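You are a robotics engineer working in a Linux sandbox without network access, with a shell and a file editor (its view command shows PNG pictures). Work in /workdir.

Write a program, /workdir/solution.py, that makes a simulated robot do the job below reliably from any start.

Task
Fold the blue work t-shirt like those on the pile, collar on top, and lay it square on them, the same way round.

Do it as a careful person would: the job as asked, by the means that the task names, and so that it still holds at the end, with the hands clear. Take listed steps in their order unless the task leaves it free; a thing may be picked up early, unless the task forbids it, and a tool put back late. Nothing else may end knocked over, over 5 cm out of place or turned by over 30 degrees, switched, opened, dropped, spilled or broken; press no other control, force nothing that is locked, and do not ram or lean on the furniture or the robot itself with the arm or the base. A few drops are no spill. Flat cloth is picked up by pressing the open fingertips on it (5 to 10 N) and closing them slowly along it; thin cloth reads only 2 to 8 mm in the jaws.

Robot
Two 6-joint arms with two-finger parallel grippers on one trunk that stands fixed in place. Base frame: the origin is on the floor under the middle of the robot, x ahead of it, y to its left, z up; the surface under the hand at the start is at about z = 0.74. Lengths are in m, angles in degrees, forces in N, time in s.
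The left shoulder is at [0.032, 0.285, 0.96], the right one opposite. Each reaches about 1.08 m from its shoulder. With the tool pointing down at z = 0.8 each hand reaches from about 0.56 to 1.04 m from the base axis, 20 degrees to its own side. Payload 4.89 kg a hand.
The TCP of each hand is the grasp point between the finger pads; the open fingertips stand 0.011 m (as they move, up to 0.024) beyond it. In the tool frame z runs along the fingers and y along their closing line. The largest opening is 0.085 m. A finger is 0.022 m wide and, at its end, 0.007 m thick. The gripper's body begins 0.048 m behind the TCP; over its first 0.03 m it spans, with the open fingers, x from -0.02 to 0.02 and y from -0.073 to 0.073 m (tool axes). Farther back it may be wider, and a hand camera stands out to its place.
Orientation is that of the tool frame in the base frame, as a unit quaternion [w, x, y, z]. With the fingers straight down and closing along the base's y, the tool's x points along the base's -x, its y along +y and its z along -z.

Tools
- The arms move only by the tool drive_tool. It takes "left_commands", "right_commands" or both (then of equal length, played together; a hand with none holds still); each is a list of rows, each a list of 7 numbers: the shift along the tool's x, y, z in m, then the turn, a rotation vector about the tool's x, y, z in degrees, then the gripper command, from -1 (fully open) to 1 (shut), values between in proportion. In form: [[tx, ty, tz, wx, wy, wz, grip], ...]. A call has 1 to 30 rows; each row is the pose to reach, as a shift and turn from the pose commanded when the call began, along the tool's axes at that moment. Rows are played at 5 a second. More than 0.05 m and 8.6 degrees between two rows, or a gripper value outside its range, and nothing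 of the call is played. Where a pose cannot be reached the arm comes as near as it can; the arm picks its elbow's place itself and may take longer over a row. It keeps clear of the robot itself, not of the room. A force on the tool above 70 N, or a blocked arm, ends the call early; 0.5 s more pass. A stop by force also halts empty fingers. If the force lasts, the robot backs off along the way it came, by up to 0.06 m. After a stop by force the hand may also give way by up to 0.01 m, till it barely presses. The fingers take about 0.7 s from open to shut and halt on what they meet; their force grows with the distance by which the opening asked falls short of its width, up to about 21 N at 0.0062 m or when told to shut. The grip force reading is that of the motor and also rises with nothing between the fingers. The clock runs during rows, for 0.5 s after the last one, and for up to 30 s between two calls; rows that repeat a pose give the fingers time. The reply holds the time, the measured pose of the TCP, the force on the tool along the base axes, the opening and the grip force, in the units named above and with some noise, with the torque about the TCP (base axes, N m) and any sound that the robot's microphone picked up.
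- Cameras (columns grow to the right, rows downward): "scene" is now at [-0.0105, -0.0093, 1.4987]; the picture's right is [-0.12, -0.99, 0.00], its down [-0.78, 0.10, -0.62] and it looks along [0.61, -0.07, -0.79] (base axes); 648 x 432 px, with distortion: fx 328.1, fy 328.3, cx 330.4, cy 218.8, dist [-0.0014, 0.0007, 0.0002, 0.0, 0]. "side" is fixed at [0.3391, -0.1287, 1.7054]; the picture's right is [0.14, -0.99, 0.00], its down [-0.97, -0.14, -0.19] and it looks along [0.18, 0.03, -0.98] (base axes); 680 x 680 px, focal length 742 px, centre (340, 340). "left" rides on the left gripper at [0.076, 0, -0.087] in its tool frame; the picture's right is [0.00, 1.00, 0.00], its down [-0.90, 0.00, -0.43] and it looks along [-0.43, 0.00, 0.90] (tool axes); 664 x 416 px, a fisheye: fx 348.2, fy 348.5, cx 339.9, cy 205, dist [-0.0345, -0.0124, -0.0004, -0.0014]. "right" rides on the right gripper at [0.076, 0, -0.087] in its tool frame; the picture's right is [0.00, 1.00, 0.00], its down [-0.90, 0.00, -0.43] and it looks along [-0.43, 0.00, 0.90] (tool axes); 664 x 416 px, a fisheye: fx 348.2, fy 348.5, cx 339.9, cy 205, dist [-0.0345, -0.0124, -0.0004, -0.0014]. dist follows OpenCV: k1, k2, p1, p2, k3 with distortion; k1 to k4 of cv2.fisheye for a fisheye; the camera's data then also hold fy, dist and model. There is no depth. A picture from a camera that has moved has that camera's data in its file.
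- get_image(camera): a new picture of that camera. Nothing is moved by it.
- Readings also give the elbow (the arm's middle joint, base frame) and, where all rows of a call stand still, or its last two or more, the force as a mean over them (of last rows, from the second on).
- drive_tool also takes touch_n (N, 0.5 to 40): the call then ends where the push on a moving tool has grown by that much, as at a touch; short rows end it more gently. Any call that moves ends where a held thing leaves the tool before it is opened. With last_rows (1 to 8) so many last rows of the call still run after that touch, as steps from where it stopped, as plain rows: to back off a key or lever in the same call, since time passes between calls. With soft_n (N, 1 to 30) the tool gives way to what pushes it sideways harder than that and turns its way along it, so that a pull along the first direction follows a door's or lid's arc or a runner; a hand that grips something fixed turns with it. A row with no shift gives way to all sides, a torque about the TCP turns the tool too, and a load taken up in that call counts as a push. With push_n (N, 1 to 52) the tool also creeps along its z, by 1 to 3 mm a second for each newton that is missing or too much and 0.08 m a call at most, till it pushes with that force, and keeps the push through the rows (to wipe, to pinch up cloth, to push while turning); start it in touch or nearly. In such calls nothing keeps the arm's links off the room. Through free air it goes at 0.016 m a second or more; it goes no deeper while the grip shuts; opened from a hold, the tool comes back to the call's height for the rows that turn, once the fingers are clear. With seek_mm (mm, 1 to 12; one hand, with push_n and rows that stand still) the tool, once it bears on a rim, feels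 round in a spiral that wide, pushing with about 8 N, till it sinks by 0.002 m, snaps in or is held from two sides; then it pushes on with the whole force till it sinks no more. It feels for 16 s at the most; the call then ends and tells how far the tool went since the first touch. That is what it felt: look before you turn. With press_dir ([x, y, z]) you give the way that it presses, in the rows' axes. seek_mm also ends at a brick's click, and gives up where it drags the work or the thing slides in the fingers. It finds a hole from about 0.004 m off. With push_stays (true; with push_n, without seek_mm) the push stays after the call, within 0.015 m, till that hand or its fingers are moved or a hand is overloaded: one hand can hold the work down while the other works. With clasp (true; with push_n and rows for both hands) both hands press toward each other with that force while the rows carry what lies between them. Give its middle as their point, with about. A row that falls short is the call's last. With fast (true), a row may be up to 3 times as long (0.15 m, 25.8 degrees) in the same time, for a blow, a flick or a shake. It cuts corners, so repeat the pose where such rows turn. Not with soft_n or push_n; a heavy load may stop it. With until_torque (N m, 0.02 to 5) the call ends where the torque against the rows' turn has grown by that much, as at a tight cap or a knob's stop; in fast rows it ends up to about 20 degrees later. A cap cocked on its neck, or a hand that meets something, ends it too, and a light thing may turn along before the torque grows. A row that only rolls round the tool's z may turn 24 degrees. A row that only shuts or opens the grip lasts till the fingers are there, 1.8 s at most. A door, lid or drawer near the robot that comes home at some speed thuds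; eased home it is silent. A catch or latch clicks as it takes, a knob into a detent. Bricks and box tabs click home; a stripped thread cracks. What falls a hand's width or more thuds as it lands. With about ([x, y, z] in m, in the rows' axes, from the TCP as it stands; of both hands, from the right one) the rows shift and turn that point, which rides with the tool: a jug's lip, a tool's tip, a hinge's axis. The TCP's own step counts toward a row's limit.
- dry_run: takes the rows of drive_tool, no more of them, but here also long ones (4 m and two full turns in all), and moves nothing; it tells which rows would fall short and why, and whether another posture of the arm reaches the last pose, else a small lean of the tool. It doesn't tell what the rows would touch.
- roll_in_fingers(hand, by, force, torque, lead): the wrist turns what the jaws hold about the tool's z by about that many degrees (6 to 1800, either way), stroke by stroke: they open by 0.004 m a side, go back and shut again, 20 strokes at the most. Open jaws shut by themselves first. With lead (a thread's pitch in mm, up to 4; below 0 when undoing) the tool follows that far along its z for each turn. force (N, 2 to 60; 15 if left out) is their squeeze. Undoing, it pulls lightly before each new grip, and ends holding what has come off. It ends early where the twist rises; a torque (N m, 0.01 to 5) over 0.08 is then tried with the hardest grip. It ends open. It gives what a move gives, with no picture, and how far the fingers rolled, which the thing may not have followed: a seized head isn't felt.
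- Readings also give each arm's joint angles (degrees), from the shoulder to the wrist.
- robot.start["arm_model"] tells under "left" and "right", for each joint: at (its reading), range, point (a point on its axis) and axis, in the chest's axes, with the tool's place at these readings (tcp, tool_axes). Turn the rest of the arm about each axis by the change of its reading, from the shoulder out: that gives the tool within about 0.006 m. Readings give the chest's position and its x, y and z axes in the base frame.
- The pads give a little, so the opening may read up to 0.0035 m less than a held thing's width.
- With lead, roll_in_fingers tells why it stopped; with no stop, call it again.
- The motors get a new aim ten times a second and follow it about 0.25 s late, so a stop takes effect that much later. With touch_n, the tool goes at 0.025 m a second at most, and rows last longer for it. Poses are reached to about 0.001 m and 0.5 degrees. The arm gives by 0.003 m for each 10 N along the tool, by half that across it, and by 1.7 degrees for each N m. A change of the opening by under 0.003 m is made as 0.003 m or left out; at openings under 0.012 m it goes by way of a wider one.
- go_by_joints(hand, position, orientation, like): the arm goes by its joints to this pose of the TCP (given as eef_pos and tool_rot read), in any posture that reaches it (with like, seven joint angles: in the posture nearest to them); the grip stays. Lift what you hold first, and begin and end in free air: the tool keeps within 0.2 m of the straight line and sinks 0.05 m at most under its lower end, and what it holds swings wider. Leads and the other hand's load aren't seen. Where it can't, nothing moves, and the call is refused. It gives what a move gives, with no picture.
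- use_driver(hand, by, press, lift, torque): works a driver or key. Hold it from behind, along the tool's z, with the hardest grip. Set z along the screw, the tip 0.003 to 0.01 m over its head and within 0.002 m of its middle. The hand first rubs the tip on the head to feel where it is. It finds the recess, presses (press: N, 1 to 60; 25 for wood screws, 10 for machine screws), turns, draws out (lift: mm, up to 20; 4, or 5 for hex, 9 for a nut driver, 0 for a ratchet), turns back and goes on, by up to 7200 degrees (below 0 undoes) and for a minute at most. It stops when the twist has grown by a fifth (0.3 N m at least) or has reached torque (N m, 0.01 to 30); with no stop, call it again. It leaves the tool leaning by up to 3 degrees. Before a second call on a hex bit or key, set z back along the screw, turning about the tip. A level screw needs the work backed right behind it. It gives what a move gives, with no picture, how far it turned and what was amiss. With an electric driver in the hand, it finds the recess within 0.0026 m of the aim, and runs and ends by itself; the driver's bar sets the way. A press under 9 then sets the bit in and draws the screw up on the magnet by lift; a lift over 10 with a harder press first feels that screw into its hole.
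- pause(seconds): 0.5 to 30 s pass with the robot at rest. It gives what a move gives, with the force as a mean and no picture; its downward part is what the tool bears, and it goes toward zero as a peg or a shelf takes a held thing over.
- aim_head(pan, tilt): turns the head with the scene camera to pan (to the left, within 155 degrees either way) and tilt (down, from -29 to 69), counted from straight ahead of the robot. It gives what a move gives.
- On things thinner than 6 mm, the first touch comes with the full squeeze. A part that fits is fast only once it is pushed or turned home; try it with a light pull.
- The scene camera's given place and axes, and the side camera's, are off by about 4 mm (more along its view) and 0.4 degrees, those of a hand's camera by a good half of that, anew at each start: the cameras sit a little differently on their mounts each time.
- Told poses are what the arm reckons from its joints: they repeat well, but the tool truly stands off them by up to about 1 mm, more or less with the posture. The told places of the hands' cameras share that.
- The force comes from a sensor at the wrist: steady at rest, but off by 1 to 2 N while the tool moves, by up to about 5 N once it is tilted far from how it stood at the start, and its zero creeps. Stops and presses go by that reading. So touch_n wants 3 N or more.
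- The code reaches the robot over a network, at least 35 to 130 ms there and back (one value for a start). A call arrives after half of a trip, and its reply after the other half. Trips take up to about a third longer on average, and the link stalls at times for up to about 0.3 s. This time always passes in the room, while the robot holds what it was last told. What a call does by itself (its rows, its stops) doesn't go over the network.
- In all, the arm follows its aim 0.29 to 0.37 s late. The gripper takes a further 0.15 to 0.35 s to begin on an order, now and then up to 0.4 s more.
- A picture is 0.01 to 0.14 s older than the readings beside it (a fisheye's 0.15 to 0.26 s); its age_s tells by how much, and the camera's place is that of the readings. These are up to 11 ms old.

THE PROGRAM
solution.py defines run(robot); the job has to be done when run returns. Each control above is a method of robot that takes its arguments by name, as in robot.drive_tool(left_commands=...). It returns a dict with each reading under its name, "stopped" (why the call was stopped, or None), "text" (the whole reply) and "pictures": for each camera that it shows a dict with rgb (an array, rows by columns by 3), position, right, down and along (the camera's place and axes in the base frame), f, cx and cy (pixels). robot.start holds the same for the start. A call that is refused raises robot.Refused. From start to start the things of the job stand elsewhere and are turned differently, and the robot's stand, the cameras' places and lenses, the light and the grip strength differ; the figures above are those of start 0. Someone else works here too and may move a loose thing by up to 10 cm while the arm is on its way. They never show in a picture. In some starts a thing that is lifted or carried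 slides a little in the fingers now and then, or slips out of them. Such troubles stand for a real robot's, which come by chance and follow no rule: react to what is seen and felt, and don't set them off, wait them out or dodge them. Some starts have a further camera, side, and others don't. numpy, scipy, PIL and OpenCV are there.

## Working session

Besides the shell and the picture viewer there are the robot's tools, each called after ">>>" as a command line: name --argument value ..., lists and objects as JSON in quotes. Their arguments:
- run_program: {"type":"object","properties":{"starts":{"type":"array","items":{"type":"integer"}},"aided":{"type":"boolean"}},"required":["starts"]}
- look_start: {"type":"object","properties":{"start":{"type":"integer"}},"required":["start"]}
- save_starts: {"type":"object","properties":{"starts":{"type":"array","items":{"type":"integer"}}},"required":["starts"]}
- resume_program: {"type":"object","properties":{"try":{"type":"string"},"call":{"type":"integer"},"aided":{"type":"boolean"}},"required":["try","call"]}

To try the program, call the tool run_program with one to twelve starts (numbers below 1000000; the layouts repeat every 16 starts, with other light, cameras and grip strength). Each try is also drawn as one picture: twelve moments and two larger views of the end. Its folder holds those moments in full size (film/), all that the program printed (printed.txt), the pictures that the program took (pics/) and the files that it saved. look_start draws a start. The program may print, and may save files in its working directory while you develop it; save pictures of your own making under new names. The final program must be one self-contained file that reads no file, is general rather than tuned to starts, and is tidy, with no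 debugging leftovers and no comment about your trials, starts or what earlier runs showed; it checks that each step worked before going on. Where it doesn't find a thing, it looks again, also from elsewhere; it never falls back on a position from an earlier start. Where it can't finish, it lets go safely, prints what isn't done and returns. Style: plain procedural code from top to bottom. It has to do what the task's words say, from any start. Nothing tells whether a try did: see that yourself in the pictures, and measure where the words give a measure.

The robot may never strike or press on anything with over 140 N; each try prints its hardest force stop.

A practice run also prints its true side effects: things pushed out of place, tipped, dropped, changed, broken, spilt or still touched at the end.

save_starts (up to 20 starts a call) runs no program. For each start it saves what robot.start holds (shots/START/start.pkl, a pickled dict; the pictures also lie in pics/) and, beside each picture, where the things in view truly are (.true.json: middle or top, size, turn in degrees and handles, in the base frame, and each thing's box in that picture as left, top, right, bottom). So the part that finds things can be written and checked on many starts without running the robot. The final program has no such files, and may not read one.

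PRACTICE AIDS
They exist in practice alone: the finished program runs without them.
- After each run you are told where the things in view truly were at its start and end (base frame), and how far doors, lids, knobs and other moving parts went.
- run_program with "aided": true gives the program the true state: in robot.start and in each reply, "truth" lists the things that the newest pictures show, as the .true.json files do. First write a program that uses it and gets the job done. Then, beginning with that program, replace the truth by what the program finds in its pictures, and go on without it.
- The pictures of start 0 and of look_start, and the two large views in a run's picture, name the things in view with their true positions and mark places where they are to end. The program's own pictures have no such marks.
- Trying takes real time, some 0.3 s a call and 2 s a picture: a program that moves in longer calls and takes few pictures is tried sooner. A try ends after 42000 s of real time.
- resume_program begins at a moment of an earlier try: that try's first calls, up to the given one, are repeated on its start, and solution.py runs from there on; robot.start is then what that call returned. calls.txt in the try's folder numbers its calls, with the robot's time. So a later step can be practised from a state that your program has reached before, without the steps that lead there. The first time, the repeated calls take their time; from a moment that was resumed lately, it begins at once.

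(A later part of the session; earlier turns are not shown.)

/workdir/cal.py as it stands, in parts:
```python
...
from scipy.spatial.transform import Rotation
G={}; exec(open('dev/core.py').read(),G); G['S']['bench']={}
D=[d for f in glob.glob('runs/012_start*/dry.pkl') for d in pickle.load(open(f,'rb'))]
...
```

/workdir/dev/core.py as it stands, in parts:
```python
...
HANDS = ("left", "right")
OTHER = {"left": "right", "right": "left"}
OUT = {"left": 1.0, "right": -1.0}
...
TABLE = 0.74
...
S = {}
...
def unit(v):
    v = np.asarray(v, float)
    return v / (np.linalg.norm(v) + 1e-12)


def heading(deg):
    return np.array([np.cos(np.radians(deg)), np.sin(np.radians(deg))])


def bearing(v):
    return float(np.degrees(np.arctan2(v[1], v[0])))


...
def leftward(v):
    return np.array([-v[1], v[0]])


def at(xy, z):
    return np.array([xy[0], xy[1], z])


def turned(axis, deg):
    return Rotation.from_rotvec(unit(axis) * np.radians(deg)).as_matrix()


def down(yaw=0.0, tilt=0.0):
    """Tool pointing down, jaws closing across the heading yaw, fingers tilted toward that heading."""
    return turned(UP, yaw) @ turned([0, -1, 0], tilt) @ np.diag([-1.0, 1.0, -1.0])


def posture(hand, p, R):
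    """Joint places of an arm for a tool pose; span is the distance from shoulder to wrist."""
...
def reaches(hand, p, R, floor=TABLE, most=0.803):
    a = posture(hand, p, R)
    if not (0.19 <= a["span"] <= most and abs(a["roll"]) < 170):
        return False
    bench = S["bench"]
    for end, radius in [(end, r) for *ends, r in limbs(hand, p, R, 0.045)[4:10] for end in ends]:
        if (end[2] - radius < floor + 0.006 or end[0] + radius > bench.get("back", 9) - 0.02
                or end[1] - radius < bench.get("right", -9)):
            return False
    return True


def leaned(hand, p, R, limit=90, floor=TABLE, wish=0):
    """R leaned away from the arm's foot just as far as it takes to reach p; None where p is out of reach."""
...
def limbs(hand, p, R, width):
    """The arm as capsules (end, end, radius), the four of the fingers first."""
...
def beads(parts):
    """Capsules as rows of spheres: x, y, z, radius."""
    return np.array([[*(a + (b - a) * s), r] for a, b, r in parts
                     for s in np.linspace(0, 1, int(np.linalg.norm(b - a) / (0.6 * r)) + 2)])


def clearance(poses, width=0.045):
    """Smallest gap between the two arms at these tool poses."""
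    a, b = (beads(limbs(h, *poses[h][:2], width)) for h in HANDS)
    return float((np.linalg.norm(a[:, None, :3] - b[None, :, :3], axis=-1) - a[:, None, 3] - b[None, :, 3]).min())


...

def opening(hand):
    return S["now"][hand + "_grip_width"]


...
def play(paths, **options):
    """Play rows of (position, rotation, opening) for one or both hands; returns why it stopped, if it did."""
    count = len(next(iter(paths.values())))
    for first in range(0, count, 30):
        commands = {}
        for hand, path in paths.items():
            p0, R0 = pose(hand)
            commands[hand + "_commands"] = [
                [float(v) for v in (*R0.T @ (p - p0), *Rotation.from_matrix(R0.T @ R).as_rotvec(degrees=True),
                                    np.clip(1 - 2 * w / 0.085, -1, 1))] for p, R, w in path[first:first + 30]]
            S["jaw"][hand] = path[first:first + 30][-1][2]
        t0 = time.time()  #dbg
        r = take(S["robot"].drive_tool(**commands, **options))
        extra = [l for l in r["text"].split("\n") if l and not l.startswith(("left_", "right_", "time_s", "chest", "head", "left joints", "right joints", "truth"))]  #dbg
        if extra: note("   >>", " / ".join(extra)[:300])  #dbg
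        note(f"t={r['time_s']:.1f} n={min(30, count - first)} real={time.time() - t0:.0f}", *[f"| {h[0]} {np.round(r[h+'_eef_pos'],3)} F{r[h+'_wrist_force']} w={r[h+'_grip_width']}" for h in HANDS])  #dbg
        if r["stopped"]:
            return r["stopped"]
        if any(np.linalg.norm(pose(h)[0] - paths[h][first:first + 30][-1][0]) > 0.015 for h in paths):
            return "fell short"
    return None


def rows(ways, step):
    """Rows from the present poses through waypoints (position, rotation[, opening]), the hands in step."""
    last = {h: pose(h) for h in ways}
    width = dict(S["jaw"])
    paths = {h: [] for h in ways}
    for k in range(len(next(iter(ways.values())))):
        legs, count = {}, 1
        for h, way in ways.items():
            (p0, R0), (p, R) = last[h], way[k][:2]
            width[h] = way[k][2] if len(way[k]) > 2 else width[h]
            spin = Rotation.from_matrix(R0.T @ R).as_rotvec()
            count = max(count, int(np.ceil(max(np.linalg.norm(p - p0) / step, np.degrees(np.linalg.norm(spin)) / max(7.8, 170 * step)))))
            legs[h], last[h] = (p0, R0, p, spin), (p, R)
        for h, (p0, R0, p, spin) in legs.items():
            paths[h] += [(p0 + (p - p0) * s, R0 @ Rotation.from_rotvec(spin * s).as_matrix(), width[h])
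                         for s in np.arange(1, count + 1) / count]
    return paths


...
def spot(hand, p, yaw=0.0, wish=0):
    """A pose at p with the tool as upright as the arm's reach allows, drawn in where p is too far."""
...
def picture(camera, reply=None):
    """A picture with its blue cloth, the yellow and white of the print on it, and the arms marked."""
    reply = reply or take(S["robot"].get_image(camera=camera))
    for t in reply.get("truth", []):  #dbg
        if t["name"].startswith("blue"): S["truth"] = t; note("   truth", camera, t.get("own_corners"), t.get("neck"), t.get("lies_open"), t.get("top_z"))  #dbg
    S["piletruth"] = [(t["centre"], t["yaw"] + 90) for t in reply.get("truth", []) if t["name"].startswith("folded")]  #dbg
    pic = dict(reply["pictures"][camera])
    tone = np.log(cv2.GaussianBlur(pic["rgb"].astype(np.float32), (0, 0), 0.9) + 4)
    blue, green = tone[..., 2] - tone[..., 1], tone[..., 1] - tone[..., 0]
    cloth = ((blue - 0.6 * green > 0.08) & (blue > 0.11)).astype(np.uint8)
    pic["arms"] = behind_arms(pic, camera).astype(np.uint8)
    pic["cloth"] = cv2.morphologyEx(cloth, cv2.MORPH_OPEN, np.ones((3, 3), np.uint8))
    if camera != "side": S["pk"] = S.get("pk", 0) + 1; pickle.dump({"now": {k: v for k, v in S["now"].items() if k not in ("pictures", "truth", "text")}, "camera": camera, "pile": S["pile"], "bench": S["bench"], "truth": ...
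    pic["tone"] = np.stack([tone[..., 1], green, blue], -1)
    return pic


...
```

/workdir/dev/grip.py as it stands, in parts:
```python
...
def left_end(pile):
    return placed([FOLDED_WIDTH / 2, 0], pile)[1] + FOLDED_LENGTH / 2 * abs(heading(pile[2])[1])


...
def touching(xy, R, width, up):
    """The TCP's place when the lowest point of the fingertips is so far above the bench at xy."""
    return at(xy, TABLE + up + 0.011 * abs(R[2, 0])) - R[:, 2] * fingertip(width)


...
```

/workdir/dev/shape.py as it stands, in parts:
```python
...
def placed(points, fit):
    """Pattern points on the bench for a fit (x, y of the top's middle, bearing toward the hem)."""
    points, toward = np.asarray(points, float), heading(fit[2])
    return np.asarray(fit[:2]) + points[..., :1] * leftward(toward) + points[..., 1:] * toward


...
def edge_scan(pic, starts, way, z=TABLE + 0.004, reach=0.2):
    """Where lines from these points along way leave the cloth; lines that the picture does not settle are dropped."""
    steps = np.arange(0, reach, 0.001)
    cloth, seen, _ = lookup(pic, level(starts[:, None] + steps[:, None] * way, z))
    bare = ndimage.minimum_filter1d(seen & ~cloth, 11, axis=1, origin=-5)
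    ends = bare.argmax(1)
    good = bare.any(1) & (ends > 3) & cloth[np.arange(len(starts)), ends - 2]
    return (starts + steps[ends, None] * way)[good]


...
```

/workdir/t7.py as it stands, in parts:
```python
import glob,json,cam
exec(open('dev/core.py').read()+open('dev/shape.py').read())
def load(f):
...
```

```bash
cd /workdir && cat > geo.py <<'E'
import numpy as np
G={}; exec(''.join(open('dev/'+f+'.py').read() for f in ('core','shape','survey','grip')),G); G['S']['bench']={}
globals().update({k:v for k,v in G.items() if not k.startswith('__')})
def best(hand,xy,other,yaws,tilts=(0,20,40)):
    out=[]
    for t in tilts:
        c=[]
        for y in yaws:
            R=down(y,t)
            if all(reaches(hand,touching(np.array(xy),R,0.04,up),R) for up in (0,0.1)):
                c.append((min(clearance({hand:(touching(np.array(xy),R,0.04,up),R),OTHER[hand]:other}) for up in (0,0.1)),y))
        out.append((round(max(c)[0],3),max(c)[1]) if c else None)
    return out
if __name__=='__main__':
    for cy in (0.0,0.1,0.2,0.3):
      for x0 in (0.45,0.55,0.62):
        for lift,dx,dy in ((0.04,0.48,0.1),(0.25,0.27,0.1),(0.2,0.25,0.25)):
            print(cy,x0,lift,dx,dy,best('right',(x0+0.015,cy+0.205),spot('left',[x0+dx,cy+0.22+dy,TABLE+lift]),range(-45,100,15)))
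E
python3 geo.py
```

```text
0.0 0.45 0.04 0.48 0.1 [(-0.062, 90), (0.027, 90), (0.106, 90)]
0.0 0.45 0.25 0.27 0.1 [(0.1, 90), (0.174, 60), (0.23, 75)]
0.0 0.45 0.2 0.25 0.25 [(0.144, 90), (0.201, 90), (0.24, 90)]
0.0 0.55 0.04 0.48 0.1 [(-0.015, 90), (0.039, 90), (0.084, 90)]
0.0 0.55 0.25 0.27 0.1 [(0.1, 90), (0.171, 75), (0.23, 75)]
0.0 0.55 0.2 0.25 0.25 [(0.157, 90), (0.231, 90), (0.29, 90)]
0.0 0.62 0.04 0.48 0.1 [(0.001, 90), (0.065, 90), (0.091, 90)]
0.0 0.62 0.25 0.27 0.1 [(0.085, 90), (0.151, 90), (0.22, 90)]
0.0 0.62 0.2 0.25 0.25 [(0.133, 90), (0.206, 90), (0.29, 90)]
0.1 0.45 0.04 0.48 0.1 [(-0.109, 90), (-0.022, 90), (0.068, 90)]
0.1 0.45 0.25 0.27 0.1 [(0.098, 90), (0.151, 90), (0.207, 90)]
0.1 0.45 0.2 0.25 0.25 [(0.092, 90), (0.144, 90), (0.181, 90)]
0.1 0.55 0.04 0.48 0.1 [(-0.057, 90), (-0.013, 90), (0.038, 90)]
0.1 0.55 0.25 0.27 0.1 [(0.098, 90), (0.157, 75), (0.22, 90)]
0.1 0.55 0.2 0.25 0.25 [(0.117, 90), (0.181, 90), (0.247, 90)]
0.1 0.62 0.04 0.48 0.1 [None, (0.027, 90), (0.052, 90)]
0.1 0.62 0.25 0.27 0.1 [None, (0.123, 90), (0.204, 90)]
0.1 0.62 0.2 0.25 0.25 [None, (0.161, 90), (0.237, 90)]
0.2 0.45 0.04 0.48 0.1 [None, (-0.064, 75), (0.019, 90)]
0.2 0.45 0.25 0.27 0.1 [None, (0.107, 90), (0.157, 90)]
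0.2 0.45 0.2 0.25 0.25 [None, (0.092, 90), (0.13, 90)]
0.2 0.55 0.04 0.48 0.1 [None, (-0.051, 90), (-0.001, 90)]
0.2 0.55 0.25 0.27 0.1 [None, (0.133, 90), (0.196, 90)]
0.2 0.55 0.2 0.25 0.25 [None, (0.132, 90), (0.196, 90)]
0.2 0.62 0.04 0.48 0.1 [None, None, (0.017, 90)]
0.2 0.62 0.25 0.27 0.1 [None, None, (0.162, 90)]
0.2 0.62 0.2 0.25 0.25 [None, None, (0.179, 90)]
0.3 0.45 0.04 0.48 0.1 [None, None, (-0.035, 90)]
0.3 0.45 0.25 0.27 0.1 [None, None, (0.118, 90)]
0.3 0.45 0.2 0.25 0.25 [None, None, (0.1, 90)]
0.3 0.55 0.04 0.48 0.1 [None, None, (-0.082, 60)]
0.3 0.55 0.25 0.27 0.1 [None, None, (0.095, 60)]
0.3 0.55 0.2 0.25 0.25 [None, None, (0.081, 60)]
0.3 0.62 0.04 0.48 0.1 [None, None, None]
0.3 0.62 0.25 0.27 0.1 [None, None, None]
0.3 0.62 0.2 0.25 0.25 [None, None, None]
```

```bash
cd /workdir && cat > geo2.py <<'E'
from geo import *
def pick(cx,cy,skew):
    ax=heading(skew)  # across the strip, near to far
    pts={'left':np.array([cx,cy])-ax*0.13,'right':np.array([cx,cy])+ax*0.13}
    res=[]
    for tl in (-20,-10,0,10):
      for tr in (0,10,20,30,40):
        Rs={'left':down(skew,tl),'right':down(skew,tr)}
        if all(reaches(h,touching(pts[h],Rs[h],0.04,up),Rs[h]) for h in HANDS for up in (0,0.08)):
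            res.append((round(min(clearance({h:(touching(pts[h],Rs[h],0.04,up),Rs[h]) for h in HANDS}) for up in (0,0.08)),3),tl,tr))
    ok=[r for r in res if r[0]>0.02]
    return min(ok,key=lambda r:abs(r[1])+r[2]) if ok else ('no',max(res) if res else None)
for cy in (-0.1,0.0,0.1,0.2,0.3):
    for cx in (0.52,0.6,0.7):
        print(cy,cx,[pick(cx,cy,s) for s in (0,-15,-30,-45)])
E
python3 geo2.py
```

```text
-0.1 0.52 [(0.041, 0, 0), (0.048, 0, 0), (0.062, 0, 0), (0.081, 0, 0)]
-0.1 0.6 [(0.041, 0, 0), (0.047, 0, 0), (0.061, 0, 0), (0.079, 0, 0)]
-0.1 0.7 [(0.04, 0, 0), (0.046, 0, 0), (0.059, 0, 0), (0.078, 0, 0)]
0.0 0.52 [(0.045, 0, 0), (0.057, 0, 0), (0.075, 0, 0), (0.097, 0, 0)]
0.0 0.6 [(0.043, 0, 0), (0.054, 0, 0), (0.071, 0, 0), (0.093, 0, 0)]
0.0 0.7 [(0.042, 0, 0), (0.052, 0, 0), (0.068, 0, 0), (0.089, 0, 0)]
0.1 0.52 [(0.051, 0, 0), (0.066, 0, 0), (0.087, 0, 0), (0.102, 0, 0)]
0.1 0.6 [(0.048, 0, 0), (0.062, 0, 0), (0.082, 0, 0), (0.102, 0, 0)]
0.1 0.7 [(0.048, 10, 10), (0.062, 10, 10), (0.078, 0, 0), (0.101, 0, 0)]
0.2 0.52 [(0.057, 0, 0), (0.075, 0, 0), (0.098, 0, 0), (0.102, 0, 0)]
0.2 0.6 [(0.056, 10, 10), (0.071, 0, 0), (0.092, 0, 0), (0.102, 0, 0)]
0.2 0.7 [('no', (-0.026, 10, 30)), ('no', (-0.004, 10, 30)), (0.057, 10, 20), (0.075, 0, 10)]
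0.3 0.52 [(0.024, 0, 10), (0.083, 0, 0), (0.102, 0, 0), (0.102, 0, 0)]
0.3 0.6 [('no', (-0.013, 10, 30)), ('no', (0.012, 10, 30)), (0.04, 10, 30), (0.102, 0, 0)]
0.3 0.7 [('no', None), ('no', None), ('no', None), ('no', None)]
```

```bash
cd /workdir && cat > geo2.py <<'E'
from geo import *
import itertools
def opts(h,p,skew):
    o=[]
    for dy in (-40,-30,-15,0,15,30,40):
        for t in (-10,0,10,20,30,40):
            R=down(skew+dy,t)
            if all(reaches(h,touching(p,R,0.04,up),R) for up in (0,0.06)): o.append((abs(dy)+abs(t),dy,t,R))
    return sorted(o,key=lambda x:x[0])
def pick(cx,cy,skew):
    ax=heading(skew)
    pts={'left':np.array([cx,cy])-ax*0.13,'right':np.array([cx,cy])+ax*0.13}
    for a,b in sorted(itertools.product(opts('left',pts['left'],skew),opts('right',pts['right'],skew)),key=lambda ab:ab[0][0]+ab[1][0]):
        Rs={'left':a[3],'right':b[3]}
        c=clearance({h:(touching(pts[h],Rs[h],0.04,0),Rs[h]) for h in HANDS})
        if c>0.025: return (a[1:3],b[1:3])
for cy in (0.15,0.2,0.25,0.3,0.35):
    for cx in (0.52,0.66,0.71):
        print(cy,cx,[pick(cx,cy,s) for s in (0,-10)])
E
python3 geo2.py
cat > geo3.py <<'E'
from geo import *
PILES={0:(0.542,-0.512,-89),1:(0.465,-0.241,-71),2:(0.532,-0.461,-87),3:(0.775,-0.39,-92),4:(0.81,-0.41,-75),5:(0.538,-0.479,-95),6:(0.538,-0.295,-103),7:(0.562,-0.878,-107),8:(0.42,-0.468,-83),9:(0.607,-0.564,-104),10:(0.64,-0.262,-100),11:(0.626,-0.464,-73),12:(0.745,-0.48,-82),13:(0.592,-0.432,-77),14:(0.727,-0.581,-73),15:(0.574,-0.375,-77)}
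def need(pile):
    out=[]
    for s in (0,0.33,0.66,1):
        P={}
        for h in HANDS:
            p=at(placed([OUT[h]*0.13,0.186-0.372*s],pile),PILE_TOP+0.02+0.372*(1-s))
            R=leaned(h,p,down(pile[2]-90),100,PILE_TOP-0.02)
            if R is None: return None
            P[h]=(p,R)
        out.append((round(np.degrees(np.arccos(-P['left'][1][2,2]))),round(np.degrees(np.arccos(-P['right'][1][2,2]))),round(clearance(P,0.0),2)))
    return out
for k,p in PILES.items():
    pile=np.array(p)+[0,0,90]
    for shift in np.arange(0,0.7,0.02):
        goal=pile+[0,shift,np.clip(20-pile[2],0,120*shift)]
        n=need(goal)
        if n: break
    print(k,round(shift,2),goal.round(2),'left end',round(left_end(goal),2),n)
E
python3 geo3.py
```

```text
0.15 0.52 [((0, 0), (0, 0)), ((0, 0), (0, 0))]
0.15 0.66 [((0, 10), (0, 10)), ((0, 10), (0, 10))]
0.15 0.71 [((0, 20), (0, 20)), ((0, 20), (0, 20))]
0.2 0.52 [((0, 0), (0, 0)), ((0, 0), (0, 0))]
0.2 0.66 [((0, 20), (0, 20)), ((0, 0), (15, 10))]
0.2 0.71 [((0, 30), (0, 30)), ((0, 0), (40, 20))]
0.25 0.52 [((0, 0), (0, 0)), ((0, 0), (0, 0))]
0.25 0.66 [((0, 0), (40, 20)), ((0, 10), (15, 20))]
0.25 0.71 [((0, 0), (40, 30)), ((0, 0), (40, 30))]
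0.3 0.52 [((0, 0), (15, 10)), ((0, 0), (0, 10))]
0.3 0.66 [((0, 0), (40, 30)), ((0, 0), (30, 30))]
0.3 0.71 [None, ((0, 0), (40, 40))]
0.35 0.52 [((0, 0), (30, 20)), ((0, 0), (15, 20))]
0.35 0.66 [None, ((0, 0), (40, 40))]
0.35 0.71 [None, None]
0 0.0 [ 0.54 -0.51  1.  ] left end -0.37 [(64, 0, 0.16), (28, 0, 0.14), (6, 0, 0.09), (0, 0, -0.01)]
1 0.0 [ 0.46 -0.24 19.  ] left end -0.05 [(0, 0, 0.1), (0, 0, 0.1), (0, 0, 0.09), (0, 6, 0.02)]
2 0.0 [ 0.53 -0.46  3.  ] left end -0.31 [(44, 0, 0.16), (16, 0, 0.12), (0, 0, 0.07), (0, 0, -0.01)]
3 0.1 [ 0.78 -0.29 10.  ] left end -0.12 [(60, 30, 0.15), (22, 0, 0.13), (0, 0, 0.1), (0, 0, 0.1)]
4 0.08 [ 0.81 -0.33 20.  ] left end -0.13 [(68, 40, 0.13), (30, 4, 0.14), (8, 0, 0.11), (0, 0, 0.07)]
5 0.0 [ 0.54 -0.48 -5.  ] left end -0.32 [(62, 0, 0.16), (24, 0, 0.13), (0, 0, 0.08), (0, 0, 0.01)]
6 0.0 [  0.54  -0.3  -13.  ] left end -0.11 [(32, 0, 0.13), (0, 0, 0.1), (0, 0, 0.1), (0, 6, 0.1)]
7 0.3 [ 0.56 -0.58 19.  ] left end -0.38 [(60, 0, 0.12), (36, 0, 0.12), (24, 0, 0.05), (18, 0, -0.05)]
8 0.0 [ 0.42 -0.47  7.  ] left end -0.3 [(26, 0, 0.14), (4, 0, 0.08), (0, 0, 0.02), (0, 6, -0.11)]
9 0.12 [ 0.61 -0.44  0.4 ] left end -0.3 [(62, 0, 0.16), (24, 0, 0.13), (0, 0, 0.09), (0, 0, 0.06)]
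10 0.0 [  0.64  -0.26 -10.  ] left end -0.09 [(42, 0, 0.14), (8, 0, 0.11), (0, 0, 0.1), (0, 0, 0.1)]
11 0.0 [ 0.63 -0.46 17.  ] left end -0.27 [(48, 4, 0.15), (22, 0, 0.13), (6, 0, 0.08), (0, 0, 0.04)]
12 0.08 [ 0.74 -0.4  17.6 ] left end -0.21 [(66, 26, 0.14), (30, 0, 0.14), (10, 0, 0.11), (0, 0, 0.06)]
13 0.0 [ 0.59 -0.43 13.  ] left end -0.25 [(40, 0, 0.15), (14, 0, 0.12), (0, 0, 0.07), (0, 0, 0.03)]
14 0.14 [ 0.73 -0.44 20.  ] left end -0.24 [(68, 22, 0.13), (34, 0, 0.15), (14, 0, 0.12), (4, 0, 0.07)]
15 0.0 [ 0.57 -0.38 13.  ] left end -0.19 [(28, 0, 0.14), (4, 0, 0.1), (0, 0, 0.07), (0, 0, 0.03)]
```

```bash
cd /workdir && cat > geo4.py <<'E'
from geo import *
PILES={0:(0.542,-0.512,-89),1:(0.465,-0.241,-71),2:(0.532,-0.461,-87),3:(0.775,-0.29,-80),4:(0.81,-0.33,-70),5:(0.538,-0.479,-95),6:(0.538,-0.295,-103),7:(0.562,-0.5,-80),8:(0.42,-0.468,-83),9:(0.607,-0.44,-90),10:(0.64,-0.262,-100),11:(0.626,-0.464,-73),12:(0.745,-0.40,-72),13:(0.592,-0.432,-77),14:(0.727,-0.44,-70),15:(0.574,-0.375,-77)}
def Rof(yaw,side,tilt): return turned(at(leftward(heading(yaw)),0),-side)@down(yaw-90,tilt)
for k,p in PILES.items():
    pile=np.array(p)+[0,0,90]
    pts={h:at(placed([OUT[h]*0.13,-0.17],pile),PILE_TOP+0.02) for h in HANDS}
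    out=[]
    for side in (0,20,35):
        bst=None
        for tl in (0,15,30,45):
            for tr in (0,15,30,45):
                P={'left':(pts['left'],Rof(pile[2],side,tl)),'right':(pts['right'],Rof(pile[2],side,tr))}
                if all(reaches(h,*P[h],PILE_TOP-0.02) for h in HANDS):
                    c=round(clearance(P,0.0),3)
                    key=(min(c,0.03),-(tl+tr))
                    if bst is None or key>bst[0]: bst=(key,c,tl,tr)
        out.append((side,bst and bst[1:]))
    print(k,out)
print(Rof(0,30,0)[:,2],Rof(0,0,30)[:,2])
E
python3 geo4.py
```

```text
0 [(0, (0.056, 45, 0)), (20, (0.022, 45, 0)), (35, None)]
1 [(0, None), (20, None), (35, None)]
2 [(0, (0.042, 30, 0)), (20, None), (35, None)]
3 [(0, (0.097, 0, 0)), (20, (0.092, 0, 0)), (35, (0.093, 0, 0))]
4 [(0, (0.074, 0, 0)), (20, (0.069, 0, 0)), (35, (0.07, 0, 0))]
5 [(0, (0.039, 15, 0)), (20, None), (35, None)]
6 [(0, (0.078, 0, 15)), (20, (0.051, 30, 45)), (35, (0.051, 30, 45))]
7 [(0, (0.035, 45, 0)), (20, (-0.012, 45, 0)), (35, (-0.016, 45, 0))]
8 [(0, None), (20, None), (35, None)]
9 [(0, (0.073, 0, 0)), (20, (0.03, 15, 0)), (35, (0.03, 30, 45))]
10 [(0, (0.102, 0, 0)), (20, (0.102, 0, 0)), (35, (0.078, 0, 15))]
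11 [(0, (0.05, 0, 0)), (20, (0.019, 45, 30)), (35, (-0.016, 45, 45))]
12 [(0, (0.065, 0, 0)), (20, (0.059, 0, 0)), (35, (0.04, 0, 0))]
13 [(0, (0.043, 0, 0)), (20, (0.03, 45, 0)), (35, (0.015, 45, 0))]
14 [(0, (0.118, 15, 0)), (20, (0.057, 15, 0)), (35, (0.061, 45, 0))]
15 [(0, (0.048, 0, 0)), (20, (0.058, 45, 0)), (35, None)]
[ 0.5        0.        -0.8660254] [ 7.85510545e-13 -5.00000000e-01 -8.66025404e-01]
```

```bash
cd /workdir && mkdir -p old && cp dev/{core,shape,survey,grip,spread,fold}.py old/ && python3 - <<'E'
import re
def sub(path,a,b,n=1):
    s=open(path).read(); assert s.count(a)>=1,(path,a); open(path,'w').write(s.replace(a,b,n))
c='dev/core.py'
sub(c,"import numpy as np\nimport cv2","from itertools import product\n\nimport numpy as np\nimport cv2")
sub(c,"0.19 <= a[\"span\"] <= most and abs(a[\"roll\"]) < 170","0.175 <= a[\"span\"] <= most and abs(a[\"roll\"]) < 168")
sub(c,"""        if (end[2] - radius < floor + 0.006 or end[0] + radius > bench.get("back", 9) - 0.02
                or end[1] - radius < bench.get("right", -9)):""","""        if (end[2] - radius < floor + 0.006 or not 0.07 + radius < end[0] < bench.get("back", 9) - 0.02 - radius
                or end[1] - radius < bench.get("right", -9)):""")
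sub(c,'''def clearance(poses, width=0.045):
    """Smallest gap between the two arms at these tool poses."""
    a, b = (beads(limbs(h, *poses[h][:2], width)) for h in HANDS)
    return float((np.linalg.norm(a[:, None, :3] - b[None, :, :3], axis=-1) - a[:, None, 3] - b[None, :, 3]).min())
''','''def gap(a, b):
    return float((np.linalg.norm(a[:, None, :3] - b[None, :, :3], axis=-1) - a[:, None, 3] - b[None, :, 3]).min())


def clearance(poses, width=0.045):  #dbg
    return gap(*(beads(limbs(h, *poses[h][:2], width)) for h in HANDS))  #dbg


def best_pair(options, width):
    """Of each hand's options (cost, place, turn) the cheapest two that keep the arms apart, or None."""
    arms = {}
    for pair in sorted(product(*(range(len(options[h])) for h in HANDS)), key=lambda ks: sum(options[h][k][0] for h, k in zip(HANDS, ks))):
        for h, k in zip(HANDS, pair):
            if (h, k) not in arms:
                arms[h, k] = beads(limbs(h, *options[h][k][1:], width))
        if gap(*(arms[key] for key in zip(HANDS, pair))) > 0.025:
            return {h: options[h][k][1:] for h, k in zip(HANDS, pair)}
    return None
''')
sub(c,'''def opening(hand):''','''def yaw_of(R):
    return bearing(R[:, 1]) - 90


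def opening(hand):''')
sub(c,'''            commands[hand + "_commands"] = [
                [float(v) for v in (*R0.T @ (p - p0), *Rotation.from_matrix(R0.T @ R).as_rotvec(degrees=True),
                                    np.clip(1 - 2 * w / 0.085, -1, 1))] for p, R, w in path[first:first + 30]]
            S["jaw"][hand] = path[first:first + 30][-1][2]
''','''            commands[hand + "_commands"], last = [], np.zeros(3)
            for p, R, S["jaw"][hand] in path[first:first + 30]:
                spin = Rotation.from_matrix(R0.T @ R).as_rotvec(degrees=True)
                last = spin - 360 * unit(spin) * (np.linalg.norm(spin - last) > 180)
                commands[hand + "_commands"].append([float(v) for v in (*R0.T @ (p - p0), *last, np.clip(1 - 2 * S["jaw"][hand] / 0.085, -1, 1))])
''')
sub(c,'''            spin = Rotation.from_matrix(R0.T @ R).as_rotvec()
''','''            spin = Rotation.from_matrix(R0.T @ R).as_rotvec()
            if abs(posture(h, p, R)["roll"] - posture(h, p0, R0)["roll"]) > 360 - np.degrees(np.linalg.norm(spin)) - 90 > 0 and np.linalg.norm(spin) > 2:
                spin -= 2 * np.pi * unit(spin)
''')
sub(c,'''    pic["cloth"] = cv2.morphologyEx(cloth, cv2.MORPH_OPEN, np.ones((3, 3), np.uint8))''','''    pic["cloth"] = ndimage.binary_fill_holes(cv2.morphologyEx(cloth, cv2.MORPH_OPEN, np.ones((3, 3), np.uint8))).astype(np.uint8)''')
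s='dev/shape.py'
sub(s,'''    steps = np.arange(0, reach, 0.001)
''','''    steps = np.arange(0, reach + 0.03, 0.001)
''')
sub(s,'''    bare = ndimage.minimum_filter1d(seen & ~cloth, 11, axis=1, origin=-5)
''','''    bare = ndimage.minimum_filter1d(seen, 11, axis=1, origin=-5) & ndimage.minimum_filter1d(~cloth, 31, axis=1, origin=-15)
''')
E
grep -n "spin" dev/core.py
```

```text
190:                spin = Rotation.from_matrix(R0.T @ R).as_rotvec(degrees=True)
191:                last = spin - 360 * unit(spin) * (np.linalg.norm(spin - last) > 180)
215:            spin = Rotation.from_matrix(R0.T @ R).as_rotvec()
216:            if abs(posture(h, p, R)["roll"] - posture(h, p0, R0)["roll"]) > 360 - np.degrees(np.linalg.norm(spin)) - 90 > 0 and np.linalg.norm(spin) > 2:
217:                spin -= 2 * np.pi * unit(spin)
218:            count = max(count, int(np.ceil(max(np.linalg.norm(p - p0) / step, np.degrees(np.linalg.norm(spin)) / max(7.8, 170 * step)))))
219:            legs[h], last[h] = (p0, R0, p, spin), (p, R)
220:        for h, (p0, R0, p, spin) in legs.items():
221:            paths[h] += [(p0 + (p - p0) * s, R0 @ Rotation.from_rotvec(spin * s).as_matrix(), width[h])
```

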